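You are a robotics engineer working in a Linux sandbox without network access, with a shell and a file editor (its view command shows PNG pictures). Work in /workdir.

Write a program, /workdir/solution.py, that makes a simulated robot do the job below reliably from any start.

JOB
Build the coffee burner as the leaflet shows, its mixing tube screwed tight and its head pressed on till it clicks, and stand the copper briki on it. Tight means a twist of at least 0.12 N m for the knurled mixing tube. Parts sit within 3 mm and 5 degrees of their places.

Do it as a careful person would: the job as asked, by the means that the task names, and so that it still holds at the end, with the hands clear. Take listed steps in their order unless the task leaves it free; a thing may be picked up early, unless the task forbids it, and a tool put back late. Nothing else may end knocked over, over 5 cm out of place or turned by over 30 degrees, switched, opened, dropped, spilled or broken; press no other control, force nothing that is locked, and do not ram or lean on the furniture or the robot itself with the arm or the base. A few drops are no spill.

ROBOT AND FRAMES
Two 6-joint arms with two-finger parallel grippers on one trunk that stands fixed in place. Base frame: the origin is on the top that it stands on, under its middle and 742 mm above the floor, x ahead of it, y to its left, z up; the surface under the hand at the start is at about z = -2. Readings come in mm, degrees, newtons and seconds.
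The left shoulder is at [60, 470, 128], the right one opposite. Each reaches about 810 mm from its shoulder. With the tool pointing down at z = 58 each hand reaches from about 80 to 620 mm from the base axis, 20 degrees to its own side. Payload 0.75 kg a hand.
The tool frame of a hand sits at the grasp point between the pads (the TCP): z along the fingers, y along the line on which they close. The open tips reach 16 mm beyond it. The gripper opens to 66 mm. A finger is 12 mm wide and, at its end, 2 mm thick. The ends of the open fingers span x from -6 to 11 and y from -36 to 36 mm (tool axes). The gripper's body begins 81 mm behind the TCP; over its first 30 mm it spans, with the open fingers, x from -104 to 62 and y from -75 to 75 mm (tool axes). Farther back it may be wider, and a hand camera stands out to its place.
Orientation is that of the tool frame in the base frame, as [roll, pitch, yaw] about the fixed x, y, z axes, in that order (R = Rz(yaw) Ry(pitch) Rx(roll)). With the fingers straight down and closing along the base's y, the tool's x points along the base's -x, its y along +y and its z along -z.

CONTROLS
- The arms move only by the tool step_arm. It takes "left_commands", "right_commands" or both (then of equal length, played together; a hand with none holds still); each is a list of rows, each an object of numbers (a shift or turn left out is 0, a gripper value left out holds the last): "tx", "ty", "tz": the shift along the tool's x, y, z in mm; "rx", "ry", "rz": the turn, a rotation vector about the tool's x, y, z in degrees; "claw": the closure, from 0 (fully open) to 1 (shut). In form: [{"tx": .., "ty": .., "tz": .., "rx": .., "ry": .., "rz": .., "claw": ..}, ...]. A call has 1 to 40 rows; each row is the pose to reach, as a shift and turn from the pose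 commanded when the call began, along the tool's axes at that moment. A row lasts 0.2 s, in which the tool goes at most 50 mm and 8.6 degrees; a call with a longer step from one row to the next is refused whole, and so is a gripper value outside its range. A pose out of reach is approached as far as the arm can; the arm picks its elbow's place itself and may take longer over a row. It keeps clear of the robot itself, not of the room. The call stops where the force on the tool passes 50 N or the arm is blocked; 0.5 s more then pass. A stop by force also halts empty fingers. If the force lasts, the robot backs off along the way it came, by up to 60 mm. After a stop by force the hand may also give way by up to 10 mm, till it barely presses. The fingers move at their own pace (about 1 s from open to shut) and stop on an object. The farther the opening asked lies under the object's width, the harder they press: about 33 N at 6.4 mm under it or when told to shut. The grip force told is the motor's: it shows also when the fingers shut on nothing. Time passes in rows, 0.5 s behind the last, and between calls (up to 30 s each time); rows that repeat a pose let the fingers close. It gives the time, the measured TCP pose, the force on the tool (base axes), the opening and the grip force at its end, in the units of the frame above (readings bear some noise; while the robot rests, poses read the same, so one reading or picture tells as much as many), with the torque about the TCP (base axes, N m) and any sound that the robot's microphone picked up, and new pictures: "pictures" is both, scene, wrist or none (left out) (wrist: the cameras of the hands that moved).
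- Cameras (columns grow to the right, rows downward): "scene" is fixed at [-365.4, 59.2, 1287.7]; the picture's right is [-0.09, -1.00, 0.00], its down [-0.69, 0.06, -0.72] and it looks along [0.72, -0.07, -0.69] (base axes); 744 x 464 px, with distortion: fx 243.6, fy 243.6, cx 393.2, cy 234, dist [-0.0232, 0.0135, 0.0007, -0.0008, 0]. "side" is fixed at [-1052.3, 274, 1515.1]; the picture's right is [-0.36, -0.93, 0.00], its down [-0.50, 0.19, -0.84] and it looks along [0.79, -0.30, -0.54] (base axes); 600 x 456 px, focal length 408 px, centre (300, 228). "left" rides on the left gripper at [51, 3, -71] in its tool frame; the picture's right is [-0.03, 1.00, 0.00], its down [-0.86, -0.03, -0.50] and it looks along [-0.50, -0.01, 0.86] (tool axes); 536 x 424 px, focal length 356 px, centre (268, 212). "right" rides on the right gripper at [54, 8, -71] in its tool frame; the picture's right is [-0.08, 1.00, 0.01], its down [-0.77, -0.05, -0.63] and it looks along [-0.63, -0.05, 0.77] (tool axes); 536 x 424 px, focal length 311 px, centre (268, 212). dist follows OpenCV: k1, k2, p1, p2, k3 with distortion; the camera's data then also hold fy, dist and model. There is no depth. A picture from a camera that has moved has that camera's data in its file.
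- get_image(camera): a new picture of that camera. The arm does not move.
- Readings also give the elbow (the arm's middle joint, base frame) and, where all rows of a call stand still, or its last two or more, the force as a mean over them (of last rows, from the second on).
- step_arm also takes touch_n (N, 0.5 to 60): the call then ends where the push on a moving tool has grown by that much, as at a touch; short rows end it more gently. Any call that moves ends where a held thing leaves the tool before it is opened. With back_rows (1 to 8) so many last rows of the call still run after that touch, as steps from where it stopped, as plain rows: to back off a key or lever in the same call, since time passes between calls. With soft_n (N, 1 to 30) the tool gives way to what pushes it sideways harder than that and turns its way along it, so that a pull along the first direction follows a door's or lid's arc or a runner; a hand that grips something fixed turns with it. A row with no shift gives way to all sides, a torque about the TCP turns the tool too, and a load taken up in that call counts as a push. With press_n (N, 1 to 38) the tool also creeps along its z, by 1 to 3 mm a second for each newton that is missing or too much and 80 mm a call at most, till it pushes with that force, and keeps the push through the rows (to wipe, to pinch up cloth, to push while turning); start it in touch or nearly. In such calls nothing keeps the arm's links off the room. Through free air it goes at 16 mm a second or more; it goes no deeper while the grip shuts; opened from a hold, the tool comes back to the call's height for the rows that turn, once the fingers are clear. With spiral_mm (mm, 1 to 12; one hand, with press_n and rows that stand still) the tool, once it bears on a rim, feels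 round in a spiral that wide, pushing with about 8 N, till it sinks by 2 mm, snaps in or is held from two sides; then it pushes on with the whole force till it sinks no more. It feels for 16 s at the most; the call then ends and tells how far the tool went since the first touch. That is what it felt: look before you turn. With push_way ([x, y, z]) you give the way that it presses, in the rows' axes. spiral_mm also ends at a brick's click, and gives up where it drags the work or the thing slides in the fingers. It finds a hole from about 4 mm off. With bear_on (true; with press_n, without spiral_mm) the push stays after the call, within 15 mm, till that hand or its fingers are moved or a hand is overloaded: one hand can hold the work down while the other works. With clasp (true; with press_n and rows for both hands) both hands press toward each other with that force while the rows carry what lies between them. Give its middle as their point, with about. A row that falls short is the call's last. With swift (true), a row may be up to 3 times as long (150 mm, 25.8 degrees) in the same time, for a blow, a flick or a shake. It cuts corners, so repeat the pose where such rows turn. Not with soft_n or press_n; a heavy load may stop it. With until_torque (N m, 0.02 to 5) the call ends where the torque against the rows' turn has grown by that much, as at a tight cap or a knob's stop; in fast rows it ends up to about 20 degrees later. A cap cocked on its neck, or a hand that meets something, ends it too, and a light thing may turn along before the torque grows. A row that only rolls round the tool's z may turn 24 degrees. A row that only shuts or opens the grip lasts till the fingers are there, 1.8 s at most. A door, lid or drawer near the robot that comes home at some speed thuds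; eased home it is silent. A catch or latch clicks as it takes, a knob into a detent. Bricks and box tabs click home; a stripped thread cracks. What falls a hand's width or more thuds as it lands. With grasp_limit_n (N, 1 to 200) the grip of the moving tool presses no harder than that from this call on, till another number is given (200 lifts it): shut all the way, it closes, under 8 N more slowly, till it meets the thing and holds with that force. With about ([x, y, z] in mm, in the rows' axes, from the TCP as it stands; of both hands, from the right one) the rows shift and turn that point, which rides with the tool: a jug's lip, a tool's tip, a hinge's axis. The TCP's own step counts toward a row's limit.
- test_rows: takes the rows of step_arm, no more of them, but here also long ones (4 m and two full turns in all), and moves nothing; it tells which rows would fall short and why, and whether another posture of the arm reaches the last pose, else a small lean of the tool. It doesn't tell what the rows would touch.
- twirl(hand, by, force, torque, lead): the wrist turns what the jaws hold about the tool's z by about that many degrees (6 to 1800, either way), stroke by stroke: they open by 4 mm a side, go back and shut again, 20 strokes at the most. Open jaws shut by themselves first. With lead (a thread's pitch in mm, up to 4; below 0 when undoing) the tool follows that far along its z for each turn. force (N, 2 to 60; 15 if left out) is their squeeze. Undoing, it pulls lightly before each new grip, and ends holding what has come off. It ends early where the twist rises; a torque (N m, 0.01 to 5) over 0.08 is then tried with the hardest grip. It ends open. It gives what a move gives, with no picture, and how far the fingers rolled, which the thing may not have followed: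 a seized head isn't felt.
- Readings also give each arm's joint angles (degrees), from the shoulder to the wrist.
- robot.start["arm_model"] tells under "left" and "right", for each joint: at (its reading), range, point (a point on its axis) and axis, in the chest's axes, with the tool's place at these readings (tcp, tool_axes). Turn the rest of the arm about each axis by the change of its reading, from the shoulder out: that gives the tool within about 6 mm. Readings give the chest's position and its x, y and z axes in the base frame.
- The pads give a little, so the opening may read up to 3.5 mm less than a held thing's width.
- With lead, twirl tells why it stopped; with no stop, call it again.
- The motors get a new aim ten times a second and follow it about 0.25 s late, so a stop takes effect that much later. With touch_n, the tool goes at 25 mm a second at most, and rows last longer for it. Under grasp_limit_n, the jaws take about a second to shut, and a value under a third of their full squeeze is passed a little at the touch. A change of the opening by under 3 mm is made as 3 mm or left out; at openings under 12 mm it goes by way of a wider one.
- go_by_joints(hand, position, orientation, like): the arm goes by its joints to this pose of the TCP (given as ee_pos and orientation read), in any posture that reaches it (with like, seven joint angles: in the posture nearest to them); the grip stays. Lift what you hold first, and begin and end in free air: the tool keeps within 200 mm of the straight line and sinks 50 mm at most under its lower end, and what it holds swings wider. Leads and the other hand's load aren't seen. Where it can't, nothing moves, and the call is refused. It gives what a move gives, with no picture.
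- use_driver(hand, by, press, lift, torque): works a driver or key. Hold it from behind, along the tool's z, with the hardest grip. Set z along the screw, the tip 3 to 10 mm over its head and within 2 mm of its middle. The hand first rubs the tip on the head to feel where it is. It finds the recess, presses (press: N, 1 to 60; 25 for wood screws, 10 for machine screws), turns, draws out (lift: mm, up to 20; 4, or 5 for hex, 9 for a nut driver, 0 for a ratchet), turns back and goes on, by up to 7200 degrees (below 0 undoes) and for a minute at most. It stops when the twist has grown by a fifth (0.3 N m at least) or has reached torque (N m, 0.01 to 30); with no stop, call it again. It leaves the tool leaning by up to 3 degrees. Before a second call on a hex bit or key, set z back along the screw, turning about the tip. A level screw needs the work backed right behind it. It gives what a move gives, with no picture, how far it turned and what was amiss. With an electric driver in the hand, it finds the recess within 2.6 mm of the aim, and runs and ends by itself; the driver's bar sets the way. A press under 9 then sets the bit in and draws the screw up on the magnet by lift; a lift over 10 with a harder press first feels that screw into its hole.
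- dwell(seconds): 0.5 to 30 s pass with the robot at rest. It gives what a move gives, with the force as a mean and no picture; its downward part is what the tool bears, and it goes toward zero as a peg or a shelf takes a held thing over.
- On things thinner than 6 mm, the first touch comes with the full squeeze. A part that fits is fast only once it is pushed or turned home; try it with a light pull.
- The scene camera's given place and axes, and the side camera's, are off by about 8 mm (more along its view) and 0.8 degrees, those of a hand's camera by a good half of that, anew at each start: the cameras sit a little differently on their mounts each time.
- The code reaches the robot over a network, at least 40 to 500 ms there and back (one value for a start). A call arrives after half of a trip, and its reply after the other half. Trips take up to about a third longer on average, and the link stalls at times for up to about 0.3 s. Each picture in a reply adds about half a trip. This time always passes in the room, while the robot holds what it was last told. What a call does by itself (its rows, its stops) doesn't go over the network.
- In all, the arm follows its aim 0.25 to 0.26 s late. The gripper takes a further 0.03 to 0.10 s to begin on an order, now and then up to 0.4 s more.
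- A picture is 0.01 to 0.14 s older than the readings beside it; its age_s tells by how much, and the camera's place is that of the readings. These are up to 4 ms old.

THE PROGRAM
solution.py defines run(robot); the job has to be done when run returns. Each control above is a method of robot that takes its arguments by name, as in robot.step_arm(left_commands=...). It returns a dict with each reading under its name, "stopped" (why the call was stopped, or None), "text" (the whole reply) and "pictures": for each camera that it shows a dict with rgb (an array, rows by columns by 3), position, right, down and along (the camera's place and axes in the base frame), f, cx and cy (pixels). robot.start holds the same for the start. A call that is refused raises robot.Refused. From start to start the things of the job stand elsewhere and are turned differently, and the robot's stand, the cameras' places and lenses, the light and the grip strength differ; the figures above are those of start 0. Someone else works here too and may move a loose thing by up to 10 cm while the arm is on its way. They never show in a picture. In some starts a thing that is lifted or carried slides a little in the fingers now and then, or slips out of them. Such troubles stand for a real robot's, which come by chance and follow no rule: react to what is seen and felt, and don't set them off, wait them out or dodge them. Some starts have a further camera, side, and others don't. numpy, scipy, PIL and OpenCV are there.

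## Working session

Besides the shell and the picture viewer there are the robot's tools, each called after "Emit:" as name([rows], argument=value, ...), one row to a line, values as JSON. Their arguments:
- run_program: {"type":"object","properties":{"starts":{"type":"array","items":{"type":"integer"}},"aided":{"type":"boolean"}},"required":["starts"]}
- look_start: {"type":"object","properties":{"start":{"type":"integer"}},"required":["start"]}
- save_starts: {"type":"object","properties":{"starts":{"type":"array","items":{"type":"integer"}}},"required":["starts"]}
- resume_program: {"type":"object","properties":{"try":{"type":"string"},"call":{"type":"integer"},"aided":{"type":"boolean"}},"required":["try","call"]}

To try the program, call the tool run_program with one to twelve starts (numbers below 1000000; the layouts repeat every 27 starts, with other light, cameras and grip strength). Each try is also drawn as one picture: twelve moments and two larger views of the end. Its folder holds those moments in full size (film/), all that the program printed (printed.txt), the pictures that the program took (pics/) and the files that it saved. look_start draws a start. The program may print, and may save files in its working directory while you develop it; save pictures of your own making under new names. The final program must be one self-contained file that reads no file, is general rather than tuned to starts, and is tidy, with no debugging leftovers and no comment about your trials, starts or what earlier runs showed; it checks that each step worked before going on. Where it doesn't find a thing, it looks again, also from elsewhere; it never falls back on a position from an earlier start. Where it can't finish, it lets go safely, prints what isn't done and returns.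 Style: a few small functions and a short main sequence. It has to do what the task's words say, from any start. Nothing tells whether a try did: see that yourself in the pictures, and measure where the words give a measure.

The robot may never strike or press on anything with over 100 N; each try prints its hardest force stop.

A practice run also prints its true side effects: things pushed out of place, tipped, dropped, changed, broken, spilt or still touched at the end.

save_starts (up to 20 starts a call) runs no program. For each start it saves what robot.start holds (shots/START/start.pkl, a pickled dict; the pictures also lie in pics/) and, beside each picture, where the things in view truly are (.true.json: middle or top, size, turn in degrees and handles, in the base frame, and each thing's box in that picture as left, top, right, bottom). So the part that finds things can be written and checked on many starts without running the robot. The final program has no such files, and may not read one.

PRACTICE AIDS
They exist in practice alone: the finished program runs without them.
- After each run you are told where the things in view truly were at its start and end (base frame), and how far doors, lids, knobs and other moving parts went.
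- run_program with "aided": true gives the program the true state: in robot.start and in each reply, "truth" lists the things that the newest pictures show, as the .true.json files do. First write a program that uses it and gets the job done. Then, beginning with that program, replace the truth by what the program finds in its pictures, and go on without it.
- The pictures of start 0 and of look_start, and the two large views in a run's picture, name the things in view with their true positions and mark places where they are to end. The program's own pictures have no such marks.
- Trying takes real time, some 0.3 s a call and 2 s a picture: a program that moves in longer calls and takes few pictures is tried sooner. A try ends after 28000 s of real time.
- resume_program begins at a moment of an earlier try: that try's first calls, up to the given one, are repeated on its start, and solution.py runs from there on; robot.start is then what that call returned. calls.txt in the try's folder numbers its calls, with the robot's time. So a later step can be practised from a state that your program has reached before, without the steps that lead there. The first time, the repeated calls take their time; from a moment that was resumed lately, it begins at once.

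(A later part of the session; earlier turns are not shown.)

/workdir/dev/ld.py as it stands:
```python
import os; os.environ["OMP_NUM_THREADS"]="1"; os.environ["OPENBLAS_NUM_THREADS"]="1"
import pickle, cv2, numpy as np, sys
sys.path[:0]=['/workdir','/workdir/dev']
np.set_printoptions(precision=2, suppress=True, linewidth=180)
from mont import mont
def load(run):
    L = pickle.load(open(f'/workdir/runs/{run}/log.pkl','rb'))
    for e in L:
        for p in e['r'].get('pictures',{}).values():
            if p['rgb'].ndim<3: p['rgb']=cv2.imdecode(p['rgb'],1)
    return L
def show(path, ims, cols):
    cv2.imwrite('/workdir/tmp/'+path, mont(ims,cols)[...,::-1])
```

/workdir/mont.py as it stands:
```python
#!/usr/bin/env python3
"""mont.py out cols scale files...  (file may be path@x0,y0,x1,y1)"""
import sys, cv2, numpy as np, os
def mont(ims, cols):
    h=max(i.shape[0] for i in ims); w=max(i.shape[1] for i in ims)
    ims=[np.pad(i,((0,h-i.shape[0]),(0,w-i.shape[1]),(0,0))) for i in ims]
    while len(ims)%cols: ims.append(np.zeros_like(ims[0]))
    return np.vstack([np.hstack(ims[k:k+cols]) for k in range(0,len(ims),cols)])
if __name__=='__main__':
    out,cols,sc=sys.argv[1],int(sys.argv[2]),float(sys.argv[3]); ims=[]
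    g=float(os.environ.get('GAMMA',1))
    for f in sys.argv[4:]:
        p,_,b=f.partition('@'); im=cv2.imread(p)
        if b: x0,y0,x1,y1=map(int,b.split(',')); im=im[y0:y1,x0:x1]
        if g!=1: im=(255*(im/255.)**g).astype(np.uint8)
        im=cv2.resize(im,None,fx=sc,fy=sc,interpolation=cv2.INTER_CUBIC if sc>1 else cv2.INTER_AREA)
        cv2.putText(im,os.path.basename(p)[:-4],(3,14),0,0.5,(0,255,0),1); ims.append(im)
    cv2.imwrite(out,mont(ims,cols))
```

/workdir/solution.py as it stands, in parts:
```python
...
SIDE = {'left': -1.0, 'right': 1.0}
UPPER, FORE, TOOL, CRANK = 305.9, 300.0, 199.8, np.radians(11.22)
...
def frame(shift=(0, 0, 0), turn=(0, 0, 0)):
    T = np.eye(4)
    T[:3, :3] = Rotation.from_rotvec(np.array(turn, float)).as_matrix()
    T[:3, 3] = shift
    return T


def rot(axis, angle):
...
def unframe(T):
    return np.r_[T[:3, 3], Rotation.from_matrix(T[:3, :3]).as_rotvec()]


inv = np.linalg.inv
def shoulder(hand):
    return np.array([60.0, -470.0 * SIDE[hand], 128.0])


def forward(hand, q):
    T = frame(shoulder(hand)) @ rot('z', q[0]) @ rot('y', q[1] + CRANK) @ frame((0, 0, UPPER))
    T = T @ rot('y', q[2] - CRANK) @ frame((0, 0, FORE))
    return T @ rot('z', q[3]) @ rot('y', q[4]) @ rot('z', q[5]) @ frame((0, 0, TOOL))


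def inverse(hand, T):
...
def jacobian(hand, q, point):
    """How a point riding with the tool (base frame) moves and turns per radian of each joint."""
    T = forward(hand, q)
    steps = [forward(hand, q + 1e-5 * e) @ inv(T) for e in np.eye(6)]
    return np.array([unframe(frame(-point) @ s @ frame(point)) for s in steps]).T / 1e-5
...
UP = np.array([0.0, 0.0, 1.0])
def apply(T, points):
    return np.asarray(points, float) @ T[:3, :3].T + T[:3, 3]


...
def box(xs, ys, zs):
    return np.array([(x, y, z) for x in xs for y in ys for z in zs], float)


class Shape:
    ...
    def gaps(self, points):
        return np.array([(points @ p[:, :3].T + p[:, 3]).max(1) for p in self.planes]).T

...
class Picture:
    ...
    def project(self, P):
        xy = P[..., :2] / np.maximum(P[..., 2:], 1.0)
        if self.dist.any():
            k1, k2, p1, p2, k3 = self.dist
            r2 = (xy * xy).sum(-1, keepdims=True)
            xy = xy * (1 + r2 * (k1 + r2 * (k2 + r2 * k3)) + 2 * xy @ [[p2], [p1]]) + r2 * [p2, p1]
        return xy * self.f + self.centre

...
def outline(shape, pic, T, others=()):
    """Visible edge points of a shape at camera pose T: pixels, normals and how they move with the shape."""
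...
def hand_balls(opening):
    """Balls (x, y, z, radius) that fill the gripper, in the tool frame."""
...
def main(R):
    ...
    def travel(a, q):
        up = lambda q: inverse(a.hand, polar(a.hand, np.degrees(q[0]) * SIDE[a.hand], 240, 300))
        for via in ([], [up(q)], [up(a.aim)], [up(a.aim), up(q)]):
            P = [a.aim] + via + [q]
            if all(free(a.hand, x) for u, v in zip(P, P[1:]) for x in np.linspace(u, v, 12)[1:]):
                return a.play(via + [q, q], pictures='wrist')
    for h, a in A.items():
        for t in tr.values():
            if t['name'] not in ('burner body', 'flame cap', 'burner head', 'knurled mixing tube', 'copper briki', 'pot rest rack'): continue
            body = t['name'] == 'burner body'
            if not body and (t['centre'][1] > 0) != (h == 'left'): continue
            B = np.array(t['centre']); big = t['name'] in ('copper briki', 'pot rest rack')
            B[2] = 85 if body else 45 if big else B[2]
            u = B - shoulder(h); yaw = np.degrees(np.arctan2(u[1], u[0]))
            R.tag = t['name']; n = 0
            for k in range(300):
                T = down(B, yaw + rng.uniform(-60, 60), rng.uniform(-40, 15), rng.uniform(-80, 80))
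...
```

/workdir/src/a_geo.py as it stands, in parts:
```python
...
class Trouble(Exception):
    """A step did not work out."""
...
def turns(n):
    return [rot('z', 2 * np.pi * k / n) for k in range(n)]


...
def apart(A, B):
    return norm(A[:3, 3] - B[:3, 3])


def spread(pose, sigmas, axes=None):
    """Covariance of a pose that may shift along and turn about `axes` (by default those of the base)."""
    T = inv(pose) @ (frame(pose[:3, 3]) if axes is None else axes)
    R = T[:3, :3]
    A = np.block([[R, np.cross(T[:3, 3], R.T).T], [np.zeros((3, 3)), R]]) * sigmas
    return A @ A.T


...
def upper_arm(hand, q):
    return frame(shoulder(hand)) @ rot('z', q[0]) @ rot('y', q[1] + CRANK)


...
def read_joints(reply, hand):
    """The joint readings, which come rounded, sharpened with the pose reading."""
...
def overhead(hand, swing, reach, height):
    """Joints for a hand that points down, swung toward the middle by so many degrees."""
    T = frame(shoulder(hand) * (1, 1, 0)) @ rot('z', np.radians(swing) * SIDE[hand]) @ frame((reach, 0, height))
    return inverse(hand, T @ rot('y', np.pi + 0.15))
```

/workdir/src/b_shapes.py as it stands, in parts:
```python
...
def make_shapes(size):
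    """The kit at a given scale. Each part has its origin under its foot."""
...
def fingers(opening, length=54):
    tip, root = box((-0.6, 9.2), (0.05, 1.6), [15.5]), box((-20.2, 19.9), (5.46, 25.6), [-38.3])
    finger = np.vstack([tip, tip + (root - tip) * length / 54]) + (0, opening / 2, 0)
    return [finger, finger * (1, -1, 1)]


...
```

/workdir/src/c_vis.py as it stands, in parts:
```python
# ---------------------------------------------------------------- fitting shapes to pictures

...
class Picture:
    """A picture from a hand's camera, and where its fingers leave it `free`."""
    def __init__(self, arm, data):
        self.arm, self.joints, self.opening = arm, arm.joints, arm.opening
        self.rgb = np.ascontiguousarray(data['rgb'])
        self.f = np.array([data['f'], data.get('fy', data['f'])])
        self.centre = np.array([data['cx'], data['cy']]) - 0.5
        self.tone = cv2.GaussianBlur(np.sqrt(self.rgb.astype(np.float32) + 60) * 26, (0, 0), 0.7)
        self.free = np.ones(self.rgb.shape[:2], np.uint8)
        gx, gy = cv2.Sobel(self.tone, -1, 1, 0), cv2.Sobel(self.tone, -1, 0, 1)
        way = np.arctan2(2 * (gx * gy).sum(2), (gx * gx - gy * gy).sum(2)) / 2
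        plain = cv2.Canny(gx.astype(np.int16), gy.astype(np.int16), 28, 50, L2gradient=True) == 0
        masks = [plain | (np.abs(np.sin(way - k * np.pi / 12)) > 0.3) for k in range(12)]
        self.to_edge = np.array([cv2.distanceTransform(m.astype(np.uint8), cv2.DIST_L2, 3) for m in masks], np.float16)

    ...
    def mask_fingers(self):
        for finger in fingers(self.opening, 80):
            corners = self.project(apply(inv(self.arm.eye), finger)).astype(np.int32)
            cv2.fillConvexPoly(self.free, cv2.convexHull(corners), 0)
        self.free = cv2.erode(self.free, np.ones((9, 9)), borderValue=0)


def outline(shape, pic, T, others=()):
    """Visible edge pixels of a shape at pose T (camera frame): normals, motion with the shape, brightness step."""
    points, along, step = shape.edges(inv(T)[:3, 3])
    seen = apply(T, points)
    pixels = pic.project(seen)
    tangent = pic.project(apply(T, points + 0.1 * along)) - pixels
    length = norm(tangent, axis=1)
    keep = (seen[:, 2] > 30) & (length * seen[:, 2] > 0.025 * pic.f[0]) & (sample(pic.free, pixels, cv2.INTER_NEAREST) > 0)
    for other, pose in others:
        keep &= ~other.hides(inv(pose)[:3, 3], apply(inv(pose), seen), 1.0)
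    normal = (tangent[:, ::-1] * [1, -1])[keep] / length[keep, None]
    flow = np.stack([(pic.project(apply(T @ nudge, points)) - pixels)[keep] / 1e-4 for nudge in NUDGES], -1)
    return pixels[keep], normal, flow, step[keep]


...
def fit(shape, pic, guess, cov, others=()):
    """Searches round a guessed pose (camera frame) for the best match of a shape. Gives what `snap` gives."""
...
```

```bash
cd /workdir/src && sed -i "s/self.f = np.array(\[data\['f'\], data.get('fy', data\['f'\])\])/self.f = data['f']/; s/pic.f\[0\]/pic.f/" c_vis.py && cat > d_arm.py <<'E'
# ---------------------------------------------------------------- moving an arm

FRICTION = np.radians([0.27, 0.55, 0.45, 0.12, 0.12, 0.3])  # how far a moving joint trails its aim
STICTION = np.radians([0.3, 0.6, 0.5, 0.25, 0.25, 0.4])  # how far a resting joint may stay off its aim
SCATTER = np.radians([0.1, 0.15, 0.15, 0.14, 0.14, 0.15])  # how exactly a joint comes to rest


class Arm:
    """One arm. `joints` and `aim` are in the robot's own reckoning; `q` and `pose` are corrected by `offset`."""

    def __init__(self, robot, hand):
        self.robot, self.hand = robot, hand
        self.offset, self.bias = np.zeros(6), np.zeros(6)
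        self.held = self.hold = None
        self.read(robot.start)
        self.aim, self.aim_known = self.joints, False
        camera = robot.start['pictures'][hand]
        axes = Rotation.from_matrix(np.array([camera['right'], camera['down'], camera['along']]).T)
        self.eye = inv(self.pose) @ frame(camera['position'], axes.as_rotvec())

    @property
    def q(self):
        return self.joints + self.offset

    @property
    def pose(self):
        return forward(self.hand, self.q)

    def read(self, reply):
        self.joints, self.opening = read_joints(reply, self.hand), reply[self.hand + '_gripper_width']
        if self.held:
            self.held.pose = self.pose @ self.hold
        return reply

    def sag(self, q):
        upper, fore = np.sin(q[1] + CRANK), np.sin(q[1] + q[2])
        return self.bias + np.radians([0, 0.6 * upper + 0.5 * fore, 0.6 * fore, 0, 0, 0])

    def rows(self, aims, claw=None, **options):
        """One step_arm call through the given joint aims."""
        start, rows = inv(forward(self.hand, self.aim)), []
        for aim in aims:
            step = unframe(start @ forward(self.hand, aim)) * np.repeat([1, 180 / np.pi], 3)
            rows.append(dict(zip(('tx', 'ty', 'tz', 'rx', 'ry', 'rz'), step.tolist())))
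            if claw is not None:
                rows[-1]['claw'] = float(np.clip(claw, 0, 1))
        reply = self.read(self.robot.step_arm(**{self.hand + '_commands': rows}, **options))
        self.aim = aims[-1]
        if reply['stopped'] or 'short by' in reply['text']:
            self.lose_aim()
            raise Trouble(f"the {self.hand} arm stopped short ({reply['stopped'] or 'out of reach'})")
        return reply

    def lose_aim(self):
        self.aim, self.aim_known = self.joints - self.sag(self.q), False

    def regain_aim(self):
        """Rows count from the commanded pose. In free air, this sets that pose anew."""
        T = up(10) @ forward(self.hand, self.joints - self.sag(self.q))
        angles = Rotation.from_matrix(T[:3, :3]).as_euler('xyz', degrees=True)
        self.read(self.robot.go_by_joints(hand=self.hand, position=T[:3, 3].tolist(), orientation=angles.tolist()))
        self.aim, self.aim_known, self.bias = inverse(self.hand, T), True, np.zeros(6)

    def move(self, *path, **options):
        """Goes through the joint positions of `path`, allowing for sag and friction."""
        aims = [q - self.offset - self.sag(q) for q in path]
        aims[-1] += np.sign(path[-1] - (self.q, *path)[-2]) * FRICTION
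        steps = []
        for a, b in zip([self.aim] + aims, aims):
            poses = [forward(self.hand, q) for q in np.linspace(a, b, 9)]
            hops = np.array([unframe(inv(p) @ n) for p, n in zip(poses, poses[1:])]) * 8
            count = int(max(norm(hops[:, :3], axis=1).max() / 30, norm(hops[:, 3:], axis=1).max() / 0.13)) + 1
            steps += list(np.linspace(a, b, count + 1)[1:])
        while len(steps) > 20:
            self.rows(steps[:20])
            steps = steps[20:]
        reply = self.rows(steps + steps[-1:], **options)
        lag = self.joints - self.aim - self.sag(self.q)
        self.bias = self.bias + lag - lag.clip(-STICTION, STICTION)
        return reply

    def slide(self, goal, **options):
        """Goes straight to a tool pose."""
        step = unframe(inv(self.pose) @ goal)
        shares = np.linspace(0, 1, 2 + int(norm(step[:3]) / 15))[1:]
        return self.move(*[inverse(self.hand, self.pose @ frame(s * step[:3], s * step[3:])) for s in shares], **options)

    def settle(self, goal, tip, across, height=1.5):
        """Nudges as few joints as it can till the point `tip` (tool frame) is within these bounds of its goal."""
        want = inverse(self.hand, goal)
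        J = jacobian(self.hand, want, apply(goal, tip)) / np.array([[across, across, height, 0.025, 0.025, 0.02]]).T
        for _ in range(16):
            miss = J @ (want - self.q)
            if np.abs(miss).max() < 1:
                return True
            steps = [np.linalg.pinv(J * use) @ miss * use for use in product((0, 1), repeat=6) if any(use)]
            self.move(self.q + min(steps, key=lambda s: norm(miss - J @ s) ** 2 + norm(J * SCATTER * (s != 0)) ** 2 / 3))
        return False

    def set_opening(self, opening, **options):
        return self.rows([self.aim] * 3, claw=1 - opening / OPEN, **options)

    def picture(self, reply=None):
        reply = reply or self.robot.get_image(camera=self.hand)
        pic = Picture(self, reply['pictures'][self.hand])
        pic.mask_fingers()
        return pic


E
cat > e_bench.py <<'E'
# ---------------------------------------------------------------- the bench and what is on it

class Thing:
    def __init__(self, kind, shape, pose=None):
        self.kind, self.shape, self.pose = kind, shape, pose
        self.seat = None  # its pose in the body's frame, once it is on the burner


def strain(q):
    """How awkward a posture is; infinite beyond the joints' ranges."""
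    room = np.minimum(q - LOWEST, HIGHEST - q)
    return np.exp(-room / 0.2).sum() + 0.2 * abs(q[3]) + 0.05 * abs(q[5]) if room.min() > 0 else np.inf


class Bench:
    """The two arms, and where the things are as far as is known."""

    def __init__(self, robot):
        self.arms = [Arm(robot, hand) for hand in SIDE]
        self.size, self.table, self.shapes = 1.0, -5.0, make_shapes(1.0)
        kinds = ['body', 'tube', 'head', 'cap', 'briki', 'rack'] + ['rest'] * 4
        self.kit = [Thing(kind, self.shapes[kind]) for kind in kinds]
        self.body, self.tube, self.head, self.cap, self.briki, self.rack, *self.rests = self.kit
        self.mast, self.leaflet = Thing('mast', MAST, np.eye(4)), Thing('leaflet', LEAFLET)
        self.rng = np.random.default_rng(0)

    def others(self, *things):
        return [t for t in self.kit + [self.mast, self.leaflet] if t.pose is not None and t not in things]

    def set_pose(self, thing, pose):
        thing.pose = pose
        for arm in self.arms:
            if arm.held is thing:
                arm.hold = inv(arm.pose) @ pose
        for part in self.kit:
            if part.seat is not None:
                part.pose = self.body.pose @ part.seat

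    def match(self, pic, thing, guess, cov):
        """Fits a thing to a picture. Gives its pose, the information on that pose and a score."""
        back = inv(pic.pose)
        others = [(t.shape, back @ t.pose) for t in self.others(thing)]
        T, info, score = fit(thing.shape, pic, back @ guess, cov, others)
        return pic.pose @ T, info, score

    def clearance(self, arm, q, opening=None, ignore=()):
        """The gap that the arm at joints q, with what it holds, leaves to everything else."""
        T, upper = forward(arm.hand, q), upper_arm(arm.hand, q)
        balls = hand_balls(arm.opening if opening is None else opening)
        if arm.held and arm.held not in ignore:
            corners = apply(arm.hold, arm.held.shape.corners)
            balls = np.vstack([balls, np.c_[corners, np.zeros(len(corners))][::1 + len(corners) // 40]])
        hand = np.c_[apply(T, balls[:, :3]), balls[:, 3]]
        forearm = np.linspace(np.r_[apply(T, -TOOL * UP), 40], np.r_[apply(upper, UPPER * UP), 35], 8)
        along = apply(inv(upper), hand[:, :3])
        gap = min(40, (norm(along - along.clip(0, UPPER * UP), axis=1) - hand[:, 3]).min() - 55,
                  (PEDESTAL.gaps(hand[:, :3] - shoulder(arm.hand))[:, 0] - hand[:, 3]).min())
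        balls = np.vstack([hand, forearm])
        gap = min(gap, (balls[:, 2] - balls[:, 3])[balls[:, 3] > 10].min() - self.table)
        for thing in self.others(arm.held, *ignore):
            points = apply(inv(thing.pose), balls[:, :3])
            near = np.maximum(thing.shape.low - points, points - thing.shape.high).max(1) - balls[:, 3] < gap
            if near.any():
                gap = min(gap, (thing.shape.gaps(points[near]).min(1) - balls[near, 3]).min())
        return gap

    def route(self, arm, goal):
        """Joint positions that lead to the goal through free air, or None."""
        ends = [(forward(arm.hand, q), self.clearance(arm, q) - 2) for q in (arm.q, goal)]

        def free(a, b):
            for q in self.rng.permutation(np.linspace(a, b, 3 + int(norm((b - a) * (30, 30, 25, 12, 12, 8))))):
                T = forward(arm.hand, q)
                if self.clearance(arm, q) < min(28, *[gap + 0.3 * apart(T, end) for end, gap in ends]) \
                        or T[2, 3] < min(110, *[end[2, 3] - 3 + 0.2 * apart(T, end) for end, _ in ends]):
                    return False
            return True

        def detour(T, reach):
            shift = self.rng.normal((0, 0, 1.2), 0.5) * reach + (shoulder(arm.hand) - T[:3, 3]) * reach / 900
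            return inverse(arm.hand, frame(shift) @ T).clip(LOWEST, HIGHEST)

        for reach in np.arange(0, 160, 2.0):
            path = [detour(T, 15 + reach) for T, _ in ends if reach] + [goal]
            if all(free(a, b) for a, b in zip([arm.q] + path, path)):
                return path
        return None

    def travel(self, arm, goal):
        """Takes an arm to these joints, after the other one has made room."""
        for other in self.arms:
            if other is not arm and abs(other.q[0]) > 0.2:
                self.drive(other, overhead(other.hand, 0, 170, 320))
        self.drive(arm, goal)

    def drive(self, arm, goal):
        if not arm.aim_known:
            arm.regain_aim()
        path = self.route(arm, goal)
        if path is None:
            raise Trouble(f'the {arm.hand} arm has no free way')
        arm.move(*path)

    def viewpoints(self, arm, point, distances, lean, count):
        """Random free postures that show a point in the part of the picture which the fingers leave free."""
        found = []
        for _ in range(40 * count):
            T = frame(point, self.rng.normal(0, (lean, lean, 0))) @ rot('z', self.rng.uniform(0, 2 * np.pi))
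            centre = arm.eye[:3, 3] + self.rng.uniform(*distances) * np.array([-0.34, 0, 0.94])
            q = inverse(arm.hand, T @ rot('y', np.pi + 0.2) @ frame(-centre))
            if len(found) < count and strain(q) < 1.2 and self.clearance(arm, q) > 32:
                found.append(q)
        return found


# ---------------------------------------------------------------- calibration

def calibrate_eye(arm, pics):
    """Finds the camera's place on the hand from the outline of the open fingers."""
    fits = []
    for pic in pics:
        pic.free[:] = 1
        fits.append(fit(OPEN_FINGERS, pic, inv(arm.eye), np.diag([5, 4, 5, 0.006, 0.006, 0.006]) ** 2))
    best = sorted(fits, key=lambda f: -f[2])[:3]
    arm.eye = inv(frame(*np.split(np.median([unframe(arm.eye @ f[0]) for f in best], 0), 2))) @ arm.eye
    for pic in pics:
        pic.mask_fingers()


def body_views(bench, arm):
    """Pictures of the body from postures that differ as much as can be, each with the body's pose in it."""
    postures = bench.viewpoints(arm, apply(bench.body.pose, 85 * UP), (165, 250), 0.35, 50)
    views, taken, guess = [], [arm.q], bench.body.pose
    while postures and len(views) < 7 and len(taken) < 11:
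        postures.sort(key=lambda q: min(norm((q - t) * (1, 2, 2, 1, 1, 0.6)) for t in taken), reverse=not views)
        taken.append(postures.pop())
        bench.travel(arm, taken[-1])
        pic = arm.picture()
        pose, _, _ = bench.match(pic, bench.body, guess, spread(guess, (22, 22, 12, 0.06, 0.06, 0.08), guess @ up(95)))
        pose, info, score = bench.match(pic, bench.body, pose, spread(pose, (4, 4, 6, 0.04, 0.04, 0.08), pose @ up(95)))
        if score > 0.52:
            views.append((pic, inv(pic.pose) @ pose, info))
    return views


def solve_offsets(bench, views):
    """The joint offsets, camera twists, kit size and body pose that explain the views, and each view's misfit."""
    start = bench.body.pose
    sigmas = np.r_[([0.02, 0.015, 0.02, 0.06, 0.04, 0.04] + [0.003] * 3) * 2, 50, 50, 4, 0.2, 0.05]
    floor = spread(np.eye(4), (0.25, 0.25, 0.25, 0.0015, 0.0015, 0.0015), up(95))
    weights = [inv(np.linalg.cholesky(inv(info) + floor)) for _, _, info in views]

    def body(x):
        return frame(x[18:21]) @ start @ rot('z', x[21])

    def misfits(x):
        rows = []
        for (pic, T, _), weight in zip(views, weights):
            own = x[9 * bench.arms.index(pic.arm):]
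            camera = forward(pic.arm.hand, pic.joints + own[:6]) @ frame(turn=own[6:9]) @ pic.arm.eye
            rows.append(weight @ unframe(inv(camera @ frame(T[:3, 3] * x[22]) @ T) @ body(x)))
        return np.array(rows)

    x = least_squares(lambda x: np.r_[misfits(x).ravel(), x / sigmas], np.zeros(23), x_scale=sigmas, method='lm').x
    return x[:18].reshape(2, 9), 1 + x[22], body(x), norm(misfits(x), axis=1)


def calibrate(bench):
    """Brings both arms and the kit's size into one frame, with the burner's body as the target."""
    views = [view for arm in bench.arms[::-1] for view in body_views(bench, arm)]
    while all(sum(view[0].arm is arm for view in views) >= 5 for arm in bench.arms):
        offsets, size, pose, misfit = solve_offsets(bench, views)
        print('cal', np.degrees(offsets).round(1).tolist(), round(size, 3), pose[:3, 3].round(1), misfit.round(1))  # DEBUG
        if misfit.max() < 7:
            for arm, x in zip(bench.arms, offsets):
                arm.offset, arm.eye = x[:6], frame(turn=x[6:]) @ arm.eye
            bench.size, bench.table, bench.body.pose, bench.shapes = size, pose[2, 3], pose, make_shapes(size)
            for thing in bench.kit:
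                thing.shape = bench.shapes[thing.kind]
            return
        views.pop(misfit.argmax())
    raise Trouble('the views of the body do not agree')


E
cat > x_dev.py <<'E'
# ---------------------------------------------------------------- dev harness
import pickle, os, time, traceback
np.set_printoptions(precision=2, suppress=True, linewidth=200)


class Rec:
    def __init__(s, robot):
        s.robot, s.start, s.Refused, s.log, s.n, s.fits = robot, robot.start, robot.Refused, [], 0, []
        s.keep('start', {}, robot.start)

    def keep(s, name, kw, r):
        c = {k: v for k, v in r.items() if k != 'pictures'}
        c['pictures'] = {k: dict(p, rgb=cv2.imencode('.png', np.ascontiguousarray(p['rgb']))[1]) for k, p in r.get('pictures', {}).items()}
        s.log.append(dict(name=name, kw=kw, r=c, n=s.n))
        s.last = r

    def __getattr__(s, name):
        if name.startswith('__'): raise AttributeError(name)
        def call(**kw):
            r = getattr(s.robot, name)(**kw)
            s.n += 1
            s.keep(name, kw, r)
            for l in r['text'].split('\n'):
                if l.startswith(('sound', 'heard')): print('   #%d' % s.n, l)
            return r
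        return call


def state(bench):
    things = bench.kit + [bench.leaflet]
    return dict(size=bench.size, table=bench.table, things=[{k: v for k, v in t.__dict__.items() if k != 'shape'} for t in things],
                arms=[{k: (things.index(v) if k == 'held' and v else v) for k, v in a.__dict__.items() if k != 'robot'} for a in bench.arms])


def restore(robot, st):
    robot.start = dict(robot.start, pictures={h: dict(right=[1, 0, 0], down=[0, 1, 0], along=[0, 0, 1], position=[0, 0, 0]) for h in SIDE})
    bench = Bench(robot)
    bench.size, bench.table, bench.shapes = st['size'], st['table'], make_shapes(st['size'])
    things = bench.kit + [bench.leaflet]
    for t, d in zip(things, st['things']):
        t.__dict__.update(d); t.shape = bench.shapes.get(t.kind, t.shape)
    for a, d in zip(bench.arms, st['arms']):
        a.__dict__.update(d); a.held = None if d['held'] is None else things[d['held']]
    return bench


def mark(bench, name):
    R = bench.arms[0].robot
    pickle.dump((R.n, state(bench)), open(f'ck_{R.n}.pkl', 'wb'))
    print(f'== #{R.n} {name}')


_match = Bench.match
def match(self, pic, thing, guess, cov):
    r = _match(self, pic, thing, guess, cov)
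    R = self.arms[0].robot
    R.fits.append(dict(n=pic.n, kind=thing.kind, cam=pic.pose, guess=guess, cov=cov, pose=r[0], score=r[2], size=self.size, opening=pic.opening, eye=pic.arm.eye,
                       others=[(t.kind, t.pose) for t in self.others(thing)]))
    return r
Bench.match = match
_picture = Arm.picture
def picture(self, *a):
    p = _picture(self, *a); p.n = self.robot.n
    return p
Arm.picture = picture


def from_truth(bench, kinds=None):
    R = bench.arms[0].robot
    tr = {}
    for e in R.log:
        for t in e['r'].get('truth', []): tr[t['name']] = t
    s = bench.size
    for name, thing in (('burner body', bench.body), ('knurled mixing tube', bench.tube), ('burner head', bench.head), ('flame cap', bench.cap), ('copper briki', bench.briki), ('pot rest rack', bench.rack), ('leaflet', bench.leaflet)):
        if name not in tr or (kinds and thing.kind not in kinds): continue
        t = tr[name]
        T = frame((*t['centre'][:2], bench.table)) @ rot('z', np.radians(t['yaw']))
        if thing.kind == 'tube' and t['tilt'] > 45: T = T @ frame((-20 * s, 0, 11 * s)) @ rot('y', np.pi / 2)
        if thing.kind == 'briki': T = T @ frame((-40 * s, 0, 0))
        if thing.kind == 'leaflet': T = T @ rot('z', np.pi / 2) @ frame((-t['size'][1] / 2, 0, 0))
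        thing.pose = T
        if thing.kind == 'rack':
            for k, r in enumerate(bench.rests): r.pose = T @ frame(s * np.array([14.5, 36 * (k - 1.5), 5]))


def run(robot):
    R = Rec(robot)
    t0 = time.process_time()
    try:
        if RESUME:
            R.n, st = pickle.load(open(RESUME, 'rb'))
            experiment(restore(R, st))
        else:
            main(R)
    except Exception:
        print(traceback.format_exc()[-900:])
    finally:
        print('calls', R.n, 'cpu', round(time.process_time() - t0))
        pickle.dump(R.log, open('log.pkl', 'wb')); pickle.dump(R.fits, open('fits.pkl', 'wb'))


E
cat > y_exp.py <<'E'
RESUME = None
def main(R):
    bench = Bench(R)
    from_truth(bench)
    for arm in bench.arms:
        arm.regain_aim()
    for arm in bench.arms:
        arm.move(overhead(arm.hand, 0, 170, 320))
    for arm in bench.arms:
        pics = []
        for w in ((10, 160, 320), (45, 160, 320), (80, 160, 320), (112, 160, 320), (106, 270, 290), (82, 340, 280), (62, 340, 280), (40, 270, 300)):
            arm.move(overhead(arm.hand, *w)); pics.append(arm.picture())
        calibrate_eye(arm, pics)
        arm.move(overhead(arm.hand, 0, 170, 320))
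    from_truth(bench)
    mark(bench, 'surveyed')
    calibrate(bench)
    from_truth(bench, ('tube', 'head', 'cap', 'briki', 'rack'))
    mark(bench, 'calibrated')
    print(os.getcwd())
E
cat > /workdir/build.sh <<'E'
#!/bin/bash
# build.sh dev | final
cd /workdir/src
if [ "$1" = final ]; then cat [a-w]_*.py | grep -v '# DEBUG' > ../solution.py
else cat [a-w]_*.py | sed 's/^def run(robot)/def job(robot)/' | cat - x_dev.py y_exp.py > ../solution.py; fi
cd ..; python -c "import solution"
E
chmod +x /workdir/build.sh; cd /workdir; ./build.sh
python - <<'E'
import json,glob,numpy as np
out=[]
for s in range(27):
    T={}
    for f in glob.glob(f'/workdir/shots/{s}/pics/*.true.json'):
        d=json.load(open(f))
        for t in (d if isinstance(d,list) else d['things']): T[(t['name'],tuple(t['centre']))]=t
    T=list(T.values()); r=[t for t in T if t['name']=='pot rest rack']
    if not r: continue
    r=r[0]; a=np.radians(r['yaw']); R=np.array([[np.cos(a),np.sin(a)],[-np.sin(a),np.cos(a)]]); sc=r['size'][1]/140
    print(s,r['yaw'],[((R@(np.array(t['centre'])-r['centre'])[:2]/sc).round().tolist(),t['yaw']-r['yaw'],t['tilt']) for t in T if t['name']=='pot rest'])
E
```

```text
0 -16.0 []
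1 -107.0 [([-14.0, -55.0], 0.0, 0), ([-14.0, -18.0], 0.0, 0), ([-15.0, 17.0], 0.0, 0), ([-15.0, 53.0], 0.0, 0)]
2 -84.0 [([-14.0, -54.0], 0.0, 0), ([-14.0, -18.0], 0.0, 0), ([-14.0, 18.0], 0.0, 0), ([-14.0, 54.0], 0.0, 0)]
3 -107.0 [([-14.0, -54.0], 0.0, 0), ([-15.0, -18.0], 0.0, 0), ([-15.0, 18.0], 0.0, 0), ([-16.0, 54.0], 0.0, 0)]
4 -115.0 [([-15.0, -54.0], 0.0, 0), ([-14.0, -17.0], 0.0, 0), ([-15.0, 18.0], 0.0, 0), ([-15.0, 54.0], 0.0, 0)]
5 -164.0 [([-14.0, -54.0], 0.0, 0), ([-14.0, -18.0], 0.0, 0), ([-15.0, 17.0], 0.0, 0), ([-15.0, 54.0], 0.0, 0)]
6 -39.0 [([-15.0, -54.0], 0.0, 0), ([-15.0, -18.0], 0.0, 0), ([-14.0, 19.0], 0.0, 0), ([-13.0, 54.0], 0.0, 0)]
7 -89.0 [([-15.0, -54.0], 0.0, 0), ([-15.0, -18.0], 0.0, 0), ([-15.0, 18.0], 0.0, 0), ([-15.0, 54.0], 0.0, 0)]
8 -109.0 [([-15.0, -54.0], 0.0, 0), ([-16.0, -18.0], 0.0, 0), ([-15.0, 19.0], 0.0, 0), ([-15.0, 55.0], 0.0, 0)]
9 -175.0 [([-15.0, -54.0], 0.0, 0), ([-15.0, -18.0], 0.0, 0), ([-14.0, 18.0], 0.0, 0), ([-14.0, 54.0], 0.0, 0)]
10 168.0 [([-15.0, -54.0], 0.0, 0), ([-14.0, -18.0], 0.0, 0), ([-14.0, 17.0], -1.0, 0), ([-15.0, 54.0], 0.0, 0)]
11 -54.0 [([-14.0, -54.0], -1.0, 0), ([-15.0, -18.0], 0.0, 0), ([-14.0, 18.0], 0.0, 0), ([-14.0, 54.0], 0.0, 0)]
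12 -89.0 [([-14.0, -54.0], 0.0, 0), ([-14.0, -17.0], 0.0, 0), ([-14.0, 18.0], 0.0, 0), ([-15.0, 54.0], 0.0, 0)]
13 -45.0 [([-14.0, -53.0], 0.0, 0), ([-15.0, -18.0], -1.0, 0), ([-14.0, 18.0], 0.0, 0), ([-14.0, 55.0], 0.0, 0)]
14 -38.0 [([-14.0, -54.0], 0.0, 0), ([-14.0, -18.0], 0.0, 0), ([-14.0, 18.0], 0.0, 0), ([-14.0, 53.0], 0.0, 0)]
15 -117.0 [([-14.0, -54.0], 0.0, 0), ([-14.0, -18.0], 0.0, 0), ([-14.0, 18.0], 0.0, 0), ([-14.0, 54.0], 0.0, 0)]
16 101.0 [([-14.0, -55.0], 0.0, 0), ([-15.0, -18.0], 0.0, 0), ([-14.0, 18.0], 0.0, 0), ([-15.0, 54.0], 0.0, 0)]
17 -127.0 [([-14.0, -54.0], 0.0, 0), ([-14.0, -17.0], 0.0, 0), ([-14.0, 19.0], 0.0, 0), ([-14.0, 55.0], 0.0, 0)]
18 -77.0 [([-14.0, -53.0], 0.0, 0), ([-14.0, -18.0], 0.0, 0), ([-14.0, 18.0], 0.0, 0), ([-14.0, 54.0], 0.0, 0)]
19 -96.0 [([-15.0, -55.0], 0.0, 0), ([-15.0, -19.0], 0.0, 0), ([-15.0, 18.0], 0.0, 0), ([-15.0, 54.0], 0.0, 0)]
20 -61.0 [([-15.0, -54.0], 0.0, 0), ([-15.0, -18.0], 0.0, 0), ([-15.0, 18.0], 0.0, 0), ([-14.0, 54.0], 0.0, 0)]
21 -118.0 [([-14.0, -54.0], 0.0, 0), ([-15.0, -18.0], 0.0, 0), ([-14.0, 18.0], 0.0, 0), ([-15.0, 54.0], 0.0, 0)]
22 -80.0 [([-14.0, -54.0], 0.0, 0), ([-15.0, -18.0], 0.0, 0), ([-14.0, 18.0], 0.0, 0), ([-14.0, 54.0], 0.0, 0)]
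23 121.0 [([-14.0, -54.0], 0.0, 0), ([-15.0, -18.0], 0.0, 0), ([-14.0, 18.0], 0.0, 0), ([-14.0, 54.0], 0.0, 0)]
24 84.0 [([-14.0, -54.0], 0.0, 0), ([-15.0, -18.0], 0.0, 0), ([-14.0, 18.0], 0.0, 0), ([-15.0, 54.0], 0.0, 0)]
25 -167.0 [([-14.0, -54.0], 0.0, 0), ([-14.0, -18.0], 0.0, 0), ([-15.0, 17.0], 0.0, 0), ([-15.0, 53.0], 0.0, 0)]
26 -94.0 [([-14.0, -54.0], 0.0, 0), ([-15.0, -18.0], 0.0, 0), ([-14.0, 18.0], 0.0, 0), ([-15.0, 54.0], 0.0, 0)]
```

Emit:
run_program(starts=[3], aided=true)

```text
start 3: the program ran to its end; ended at 170 s after 85 calls; force stops 0; side effects: none; picture: runs/007_start3/film.png
truly, at the start (base frame, mm): burner body middle [181.0, -9.0, 50.0], turned 176.0 degrees; flame cap middle [122.0, 243.0, -2.0], turned -31.0 degrees; pot rest middle [99.0, -127.0, 32.0], turned -107.0 degrees; pot rest middle [135.0, -137.0, 32.0], turned -107.0 degrees; pot rest middle [170.0, -148.0, 32.0], turned -107.0 degrees; pot rest middle [206.0, -158.0, 32.0], turned -107.0 degrees; copper briki middle [137.0, -310.0, 37.0], turned 6.0 degrees; knurled mixing tube middle [222.0, 143.0, 3.0], turned -74.0 degrees; burner head middle [255.0, 348.0, 0.0], turned 148.0 degrees; leaflet middle [462.0, -177.0, 120.0], turned -101.0 degrees; pot rest rack middle [148.0, -157.0, 3.0], turned -107.0 degrees; ouzo glass middle [354.0, -575.0, 47.0], turned -68.0 degrees
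truly, at the end (base frame, mm): burner body middle [181.0, -9.0, 50.0], turned 176.0 degrees; flame cap middle [122.0, 243.0, -2.0], turned -31.0 degrees; pot rest middle [99.0, -127.0, 32.0], turned -107.0 degrees; pot rest middle [135.0, -137.0, 32.0], turned -107.0 degrees; pot rest middle [170.0, -148.0, 32.0], turned -107.0 degrees; pot rest middle [206.0, -158.0, 32.0], turned -107.0 degrees; copper briki middle [137.0, -310.0, 37.0], turned 6.0 degrees; knurled mixing tube middle [222.0, 143.0, 3.0], turned -74.0 degrees; burner head middle [255.0, 348.0, 0.0], turned 148.0 degrees; pot rest rack middle [148.0, -157.0, 3.0], turned -107.0 degrees; ouzo glass middle [354.0, -575.0, 47.0], turned -68.0 degrees; leaflet middle [462.0, -177.0, 120.0], turned -101.0 degrees
== #39 surveyed
cal [[-0.1, 0.4, 0.3, 2.0, 0.3, 1.1, 0.1, -0.1, 0.0], [-0.3, -0.2, -0.1, 2.2, -1.7, 1.8, -0.2, -0.1, 0.0]] 1.04 [183.3  -6.6 -10.9] [2.2 2.7 1.8 3.6 1.7 1.  2.4 2.2 2.9 2.2 2.2 3.7 3.6 2.5]
== #85 calibrated
/workdir/runs/007_start3
calls 85 cpu 9
```

```bash
cd /workdir/src && sed -i 's/np.array(\[14.5, 36/np.array([0, 36/' x_dev.py && cat > g_plan.py <<'E'
# ---------------------------------------------------------------- choosing a grasp

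# Of each part, at size 1: the width between the pads, the point (x, z) between them, how far the finger tips
# reach past that point, and how deep the part goes into its seat.
WIDTH = dict(tube=22, head=42.4, cap=43.6, rest=43, briki=54)
PINCH = dict(tube=(0, 20), head=(0, 8.5), cap=(0, 10.4), rest=(-14.5, 66), briki=(0, 61.5))
PAST = dict(tube=7, head=4.5, cap=4.5, rest=12, briki=11)
ENTRY = dict(tube=10, head=9, cap=7, rest=20.6, briki=0)
ROUND = ('tube', 'head', 'cap')


def grasps(bench, thing, leans):
    """Tool poses in a thing's frame, leaning from its axis by so many degrees, each with a cost."""
    x, z = bench.size * np.array(PINCH[thing.kind])
    sides = {'rest': turns(4)[1::2], 'briki': turns(16)}.get(thing.kind, turns(1))
    for lean, side in product(np.radians(leans), sides):
        pad = frame((0, 0, -5) if thing.kind == 'tube' and not lean else (-4, 0, PAST[thing.kind] - 15.5))
        yield frame((x, 0, z)) @ side @ rot('y', np.pi + lean) @ pad, 2 * lean ** 2


def jaw_gap(bench, thing):
    return min(OPEN, WIDTH[thing.kind] * bench.size + 18)


def best_stand(bench, arm, thing, grasp, poses, opening):
    """The lowest cost at which the arm brings this grasp down on any of these poses of a thing, and that pose."""
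    options = []
    for pose, turn in product(poses, turns(24 if thing.kind in ROUND else 1)):
        T = pose @ turn @ grasp
        if T[2, 2] < -0.5 and abs(T[2, 1]) < 0.14:
            qs = [inverse(arm.hand, T), inverse(arm.hand, up(45) @ T)]
            options.append((max(map(strain, qs)), pose @ turn, qs))
    best = np.inf, None
    for cost, pose, qs in sorted(options, key=lambda option: option[0]):
        if cost < best[0]:
            gap = min(bench.clearance(arm, q, opening, [thing]) for q in qs)
            best = min(best, (cost + 3 / gap if gap > 0.5 else np.inf, pose), key=lambda option: option[0])
    return best


def plan(bench, thing, start, goals, leans):
    """The easiest way to carry a thing from `start` to one of the goals: (cost, arm, grasp, start, goal), or None."""
    plans = []
    for arm, (grasp, cost) in product(bench.arms, grasps(bench, thing, leans)):
        balls = hand_balls(jaw_gap(bench, thing))
        if (thing.shape.gaps(apply(grasp, balls[:, :3])).min(1) - balls[:, 3]).min() < 3:
            continue
        first, pose = best_stand(bench, arm, thing, grasp, [start], jaw_gap(bench, thing))
        if pose is not None:
            last, goal = best_stand(bench, arm, thing, grasp, goals, WIDTH[thing.kind] * bench.size + 6)
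            if goal is not None:
                plans.append((cost + first + last, arm, grasp, pose, goal))
    return min(plans, key=lambda option: option[0], default=None)


def free_spots(bench, thing):
    """Clear places on the table between the arms, the roomiest first."""
    spots = box(np.arange(60, 301, 30), np.arange(-270, 271, 30), [bench.table])
    room = np.min([t.shape.gaps(apply(inv(t.pose), spots + z * UP)).min(1)
                   for t in bench.others(thing) for z in (5, 70)], 0)
    order = np.argsort(0.1 * norm(spots - bench.body.pose[:3, 3], axis=1) - np.minimum(room, 70))
    return [frame(spot) for spot in spots[order][room[order] > 45]]


E
cat > h_skill.py <<'E'
# ---------------------------------------------------------------- handling the parts

GOOD = dict(body=0.5, tube=0.42, head=0.42, cap=0.55, rest=0.42, briki=0.5, rack=0.45)


def look(bench, pic, thing, sigmas, axes=None):
    """Updates a thing's pose if the picture shows it about where it is thought to be."""
    pose, _, score = bench.match(pic, thing, thing.pose, spread(thing.pose, sigmas, axes))
    print(f'   #{pic.n} look', thing.kind, round(score, 2), pose[:3, 3] - thing.pose[:3, 3], np.degrees(unframe(pose @ inv(thing.pose))[3:]))  # DEBUG
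    if score > GOOD[thing.kind]:
        bench.set_pose(thing, pose)
    return score > GOOD[thing.kind]


def pick(bench, arm, thing, grasp):
    width = WIDTH[thing.kind] * bench.size
    bench.travel(arm, inverse(arm.hand, up(45) @ thing.pose @ grasp))
    if not look(bench, arm.picture(), thing, (5, 5, 2, 0.008, 0.008, 0.1)):
        raise Trouble(f'the {thing.kind} is not where it was')
    arm.set_opening(jaw_gap(bench, thing))
    for height, across in ((18, 2.0), (4, 1.0), (0, 1.0)):
        arm.slide(up(height) @ thing.pose @ grasp)
        arm.settle(up(height) @ thing.pose @ grasp, 10 * UP, across, 1 + height / 6)
    print('   grasp error', unframe(inv(thing.pose @ grasp) @ arm.pose) * np.repeat([1, 57.3], 3))  # DEBUG
    r = arm.set_opening(0)
    print('   #%d grip' % arm.robot.n, arm.opening, round(width, 1), r[arm.hand + '_grip_force'])  # DEBUG
    hold = inv(arm.pose) @ thing.pose
    x, z = bench.size * np.array(PINCH[thing.kind])
    hold[1, 3] -= apply(hold, (x, 0, z))[1]
    arm.held, arm.hold, thing.seat = thing, hold, None
    arm.slide(up(45) @ arm.pose)


def look_in_hand(bench, arm, pic):
    return look(bench, pic, arm.held, (1, 0.3, 1, 0.02, 0.06, 0.03), arm.pose @ up(8))


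def sink(arm, depth):
    """Lowers the hand by its shoulder alone till it has sunk that far or stands on something."""
    top, still = arm.pose[2, 3], 0
    lever = norm((arm.pose[:3, 3] - shoulder(arm.hand))[:2])
    while still < 2 and top - arm.pose[2, 3] < depth:
        before = arm.pose[2, 3]
        r = arm.move(arm.q + (0, 2.5 / lever, 0, 0, 0, 0))
        print('      sink', (arm.held or arm).pose[:3, 3] - REF[0], np.degrees(arm.joints - arm.aim), r[arm.hand + '_force'])  # DEBUG
        still = still + 1 if before - arm.pose[2, 3] < 0.6 else 0
    return top - arm.pose[2, 3]
REF = [0]  # DEBUG


def hover(bench, arm, goal, across):
    tool = goal @ inv(arm.hold)
    arm.slide(tool)
    n = arm.robot.n  # DEBUG
    ok = arm.settle(tool, arm.hold[:3, 3], across)
    print('   hover', ok, arm.robot.n - n, arm.held.pose[:3, 3] - goal[:3, 3])  # DEBUG


def release(bench, arm):
    arm.held = None
    arm.set_opening(arm.opening + 10)
    arm.bias[:] = 0
    arm.slide(up(45) @ arm.pose)
    arm.set_opening(OPEN)


E
cat > y_exp.py <<'E'
RESUME = '/workdir/runs/007_start3/ck_85.pkl'
def experiment(bench):
    for k, r in enumerate(bench.rests): r.pose = bench.rack.pose @ frame(bench.size * np.array([0, 36 * (k - 1.5), 5]))
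    t = bench.tube
    for spot in free_spots(bench, t):
        p = plan(bench, t, t.pose, [spot], (-45, 45))
        if p: break
    cost, arm, grasp, t.pose, goal = p
    print(cost, arm.hand, goal[:3, 3])
    pick(bench, arm, t, grasp)
    bench.travel(arm, inverse(arm.hand, up(35) @ goal @ inv(arm.hold)))
    look_in_hand(bench, arm, arm.picture())
    hover(bench, arm, up(6) @ goal, 4); REF[0] = goal[:3, 3]
    sink(arm, 12)
    release(bench, arm)
    mark(bench, 'tube stands')
    seat = up(91.4 * bench.size)
    cost, arm, grasp, t.pose, goal = plan(bench, t, t.pose, [bench.body.pose @ seat], (0,))
    seat = inv(bench.body.pose) @ goal
    pick(bench, arm, t, grasp)
    bench.travel(arm, inverse(arm.hand, up(45) @ goal @ inv(arm.hold)))
    pic = arm.picture(); look_in_hand(bench, arm, pic); look(bench, pic, bench.body, (3, 3, 1, .004, .004, .03))
    hover(bench, arm, up(14) @ bench.body.pose @ seat, 0.6)
    pic = arm.picture(); look_in_hand(bench, arm, pic); look(bench, pic, bench.body, (3, 3, 1, .004, .004, .03))
    REF[0] = (bench.body.pose @ seat)[:3, 3]
    sink(arm, 14)
    arm.picture()
    mark(bench, 'on stud')
    for k in range(2):
        r = arm.read(arm.robot.twirl(hand=arm.hand, by=1800, force=15, torque=0.2, lead=1.5))
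        print(r['text'])
        if r['stopped']: break
    arm.lose_aim(); arm.picture()
    release(bench, arm)
    pic = arm.picture(); look(bench, pic, bench.body, (3, 3, 1, .004, .004, .3))
E
cat > /workdir/dev/sh.py <<'E'
"""sh.py run [n ...]: shows the fits of a run (default all), cropped with -c"""
import sys; sys.path.insert(0,'/workdir/dev')
from ld import *
import solution as S
def draw(rgb,items,f,scale=2,crop=False,free=None):
    im=cv2.resize((255*(rgb/255.)**.7).astype(np.uint8),None,fx=scale,fy=scale,interpolation=cv2.INTER_CUBIC); U=[]
    class P: pass
    p=P(); p.f=f; p.centre=np.array([267.5,211.5]); p.project=lambda x:S.Picture.project(p,x); p.free=np.ones(rgb.shape[:2],np.uint8) if free is None else free
    for shape,T,oth in items:
        uv=S.outline(shape,p,T,oth)[0]; U.append(uv)
        for u in (uv+.5)*scale-.5: cv2.circle(im,tuple((u*16).round().astype(int)),int(9*scale),(255,0,255),-1,cv2.LINE_AA,4)
    if crop and U and len(U[0]):
        a=np.maximum((U[0].min(0)-30)*scale,0).astype(int); b=((U[0].max(0)+30)*scale).astype(int); im=im[a[1]:b[1],a[0]:b[0]]
    return im
if __name__=='__main__':
    a=sys.argv[1:]; crop='-c' in a; raw='-r' in a; a=[x for x in a if x[0]!='-']
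    import glob; run=os.path.basename(glob.glob(f'/workdir/runs/{a[0]}')[0] if '_' in a[0] else glob.glob(f'/workdir/runs/{a[0]}_*')[0])
    L=load(run); F=pickle.load(open(f'/workdir/runs/{run}/fits.pkl','rb')); want=[]
    for x in a[1:]: want+=list(range(int(x.split(':')[0]),int(x.split(':')[-1])+1))
    E=[e for e in L[1:] if e['r']['pictures'] and (not want or e['n'] in want)]
    cols=2 if len(E)<=4 else 3 if len(E)<=9 else 4 if len(E)<=16 else 5; ims=[]; SH={}
    for e in E:
        p=list(e['r']['pictures'].values())[0]; it=[]; txt=''
        for f in F:
            if f['n']==e['n'] and not raw:
                if f['size'] not in SH: SH[f['size']]=dict(S.make_shapes(f['size']),mast=S.MAST,leaflet=S.LEAFLET)
                sh=SH[f['size']]; b=S.inv(f['cam']); it.append((sh[f['kind']],b@f['pose'],[(sh[k],b@T) for k,T in f['others']])); txt+=' %s %.2f'%(f['kind'],f['score'])
        im=draw(p['rgb'],it,p['f'],crop=crop); k=1400/cols/max(im.shape[:2]); im=cv2.resize(im,None,fx=k,fy=k,interpolation=cv2.INTER_AREA)
        cv2.putText(im,'#%d'%e['n']+txt,(3,14),0,.5,(0,255,0),1); ims.append(im)
    show('a.png',ims,min(cols,len(ims)))
E
cd /workdir; ./build.sh; tail -3 runs/007_start3/calls.txt | cut -c1-150
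```

```text
83 165.7 s get_image
84 169.4 s step_arm
85 169.4 s get_image
```

Emit:
resume_program(try="007_start3", call=85, aided=true)

```text
start 3: the program ran to its end; ended at 170 s after 0 calls; force stops 0; side effects: none; picture: runs/008_start3/film.png
truly, at the start (base frame, mm): burner body middle [181.0, -9.0, 50.0], turned 176.0 degrees; flame cap middle [122.0, 243.0, -2.0], turned -31.0 degrees; pot rest middle [99.0, -127.0, 32.0], turned -107.0 degrees; pot rest middle [135.0, -137.0, 32.0], turned -107.0 degrees; pot rest middle [170.0, -148.0, 32.0], turned -107.0 degrees; pot rest middle [206.0, -158.0, 32.0], turned -107.0 degrees; copper briki middle [137.0, -310.0, 37.0], turned 6.0 degrees; knurled mixing tube middle [222.0, 143.0, 3.0], turned -74.0 degrees; burner head middle [255.0, 348.0, 0.0], turned 148.0 degrees; leaflet middle [462.0, -177.0, 120.0], turned -101.0 degrees; pot rest rack middle [148.0, -157.0, 3.0], turned -107.0 degrees; ouzo glass middle [354.0, -575.0, 47.0], turned -68.0 degrees
truly, at the end (base frame, mm): burner body middle [181.0, -9.0, 50.0], turned 176.0 degrees; flame cap middle [122.0, 243.0, -2.0], turned -31.0 degrees; pot rest middle [99.0, -127.0, 32.0], turned -107.0 degrees; pot rest middle [135.0, -137.0, 32.0], turned -107.0 degrees; pot rest middle [170.0, -148.0, 32.0], turned -107.0 degrees; pot rest middle [206.0, -158.0, 32.0], turned -107.0 degrees; copper briki middle [137.0, -310.0, 37.0], turned 6.0 degrees; knurled mixing tube middle [222.0, 143.0, 3.0], turned -74.0 degrees; burner head middle [255.0, 348.0, 0.0], turned 148.0 degrees; pot rest rack middle [148.0, -157.0, 3.0], turned -107.0 degrees; ouzo glass middle [354.0, -575.0, 47.0], turned -68.0 degrees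; leaflet middle [462.0, -177.0, 120.0], turned -101.0 degrees
Traceback (most recent call last):
  File "solution.py", line 863, in run
    experiment(restore(R, st))
    ~~~~~~~~~~^^^^^^^^^^^^^^^^
  File "solution.py", line 880, in experiment
    cost, arm, grasp, t.pose, goal = p
    ^^^^^^^^^^^^^^^^^^^^^^^^^^^^^^
TypeError: cannot unpack non-iterable NoneType object

calls 85 cpu 1
```

```bash
cd /workdir && cat > dev/off.py <<'E'
import sys; sys.path.insert(0,'/workdir/dev')
from ld import *
from solution import *
import solution as S
class Fake:
    Refused=RuntimeError
    def __init__(s): s.start=pickle.load(open('/workdir/shots/0/start.pkl','rb')); s.fits=[]; s.n=0
def ck(run,n): return restore(Fake(),pickle.load(open(f'/workdir/runs/{run}/ck_{n}.pkl','rb'))[1])
E
cat > tmp/p1.py <<'E'
import sys; sys.path.insert(0,'/workdir/dev')
from off import *
b=ck('007_start3',85); t=b.tube
sp=free_spots(b,t); print(len(sp),sp[0][:3,3],t.pose)
for arm in b.arms:
  for g,c in grasps(b,t,(-45,45)):
    for turn in turns(24):
        T=t.pose@turn@g
        if T[2,2]<-.5 and abs(T[2,1])<.14:
            q=inverse(arm.hand,T); print(arm.hand,np.degrees(q),strain(q),b.clearance(arm,q,41,[t]))
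    print(best_stand(b,arm,t,g,sp[:1],28)[0])
E
python tmp/p1.py
```

```text
67 [ 90.    90.   -10.87] [[  0.     0.96   0.28 216.26]
 [ -0.     0.28  -0.96 163.  ]
 [ -1.     0.     0.     0.58]
 [  0.     0.     0.     1.  ]]
left [-66.66  45.18  75.31   5.35 104.21   6.52] 0.44099251204670675 -20.770865841460548
0.6782127068180978
left [ -66.58   43.59   77.2     5.4   103.91 -173.44] inf -18.280113228397624
0.6495936627998172
right [ 66.54  44.76  76.16  54.02  33.73 100.92] 0.6368837962966003 -20.77086584146062
inf
right [ 66.94  44.95  74.52  52.21  34.32 -76.65] 0.6033670534828115 -18.280113228397568
inf
```

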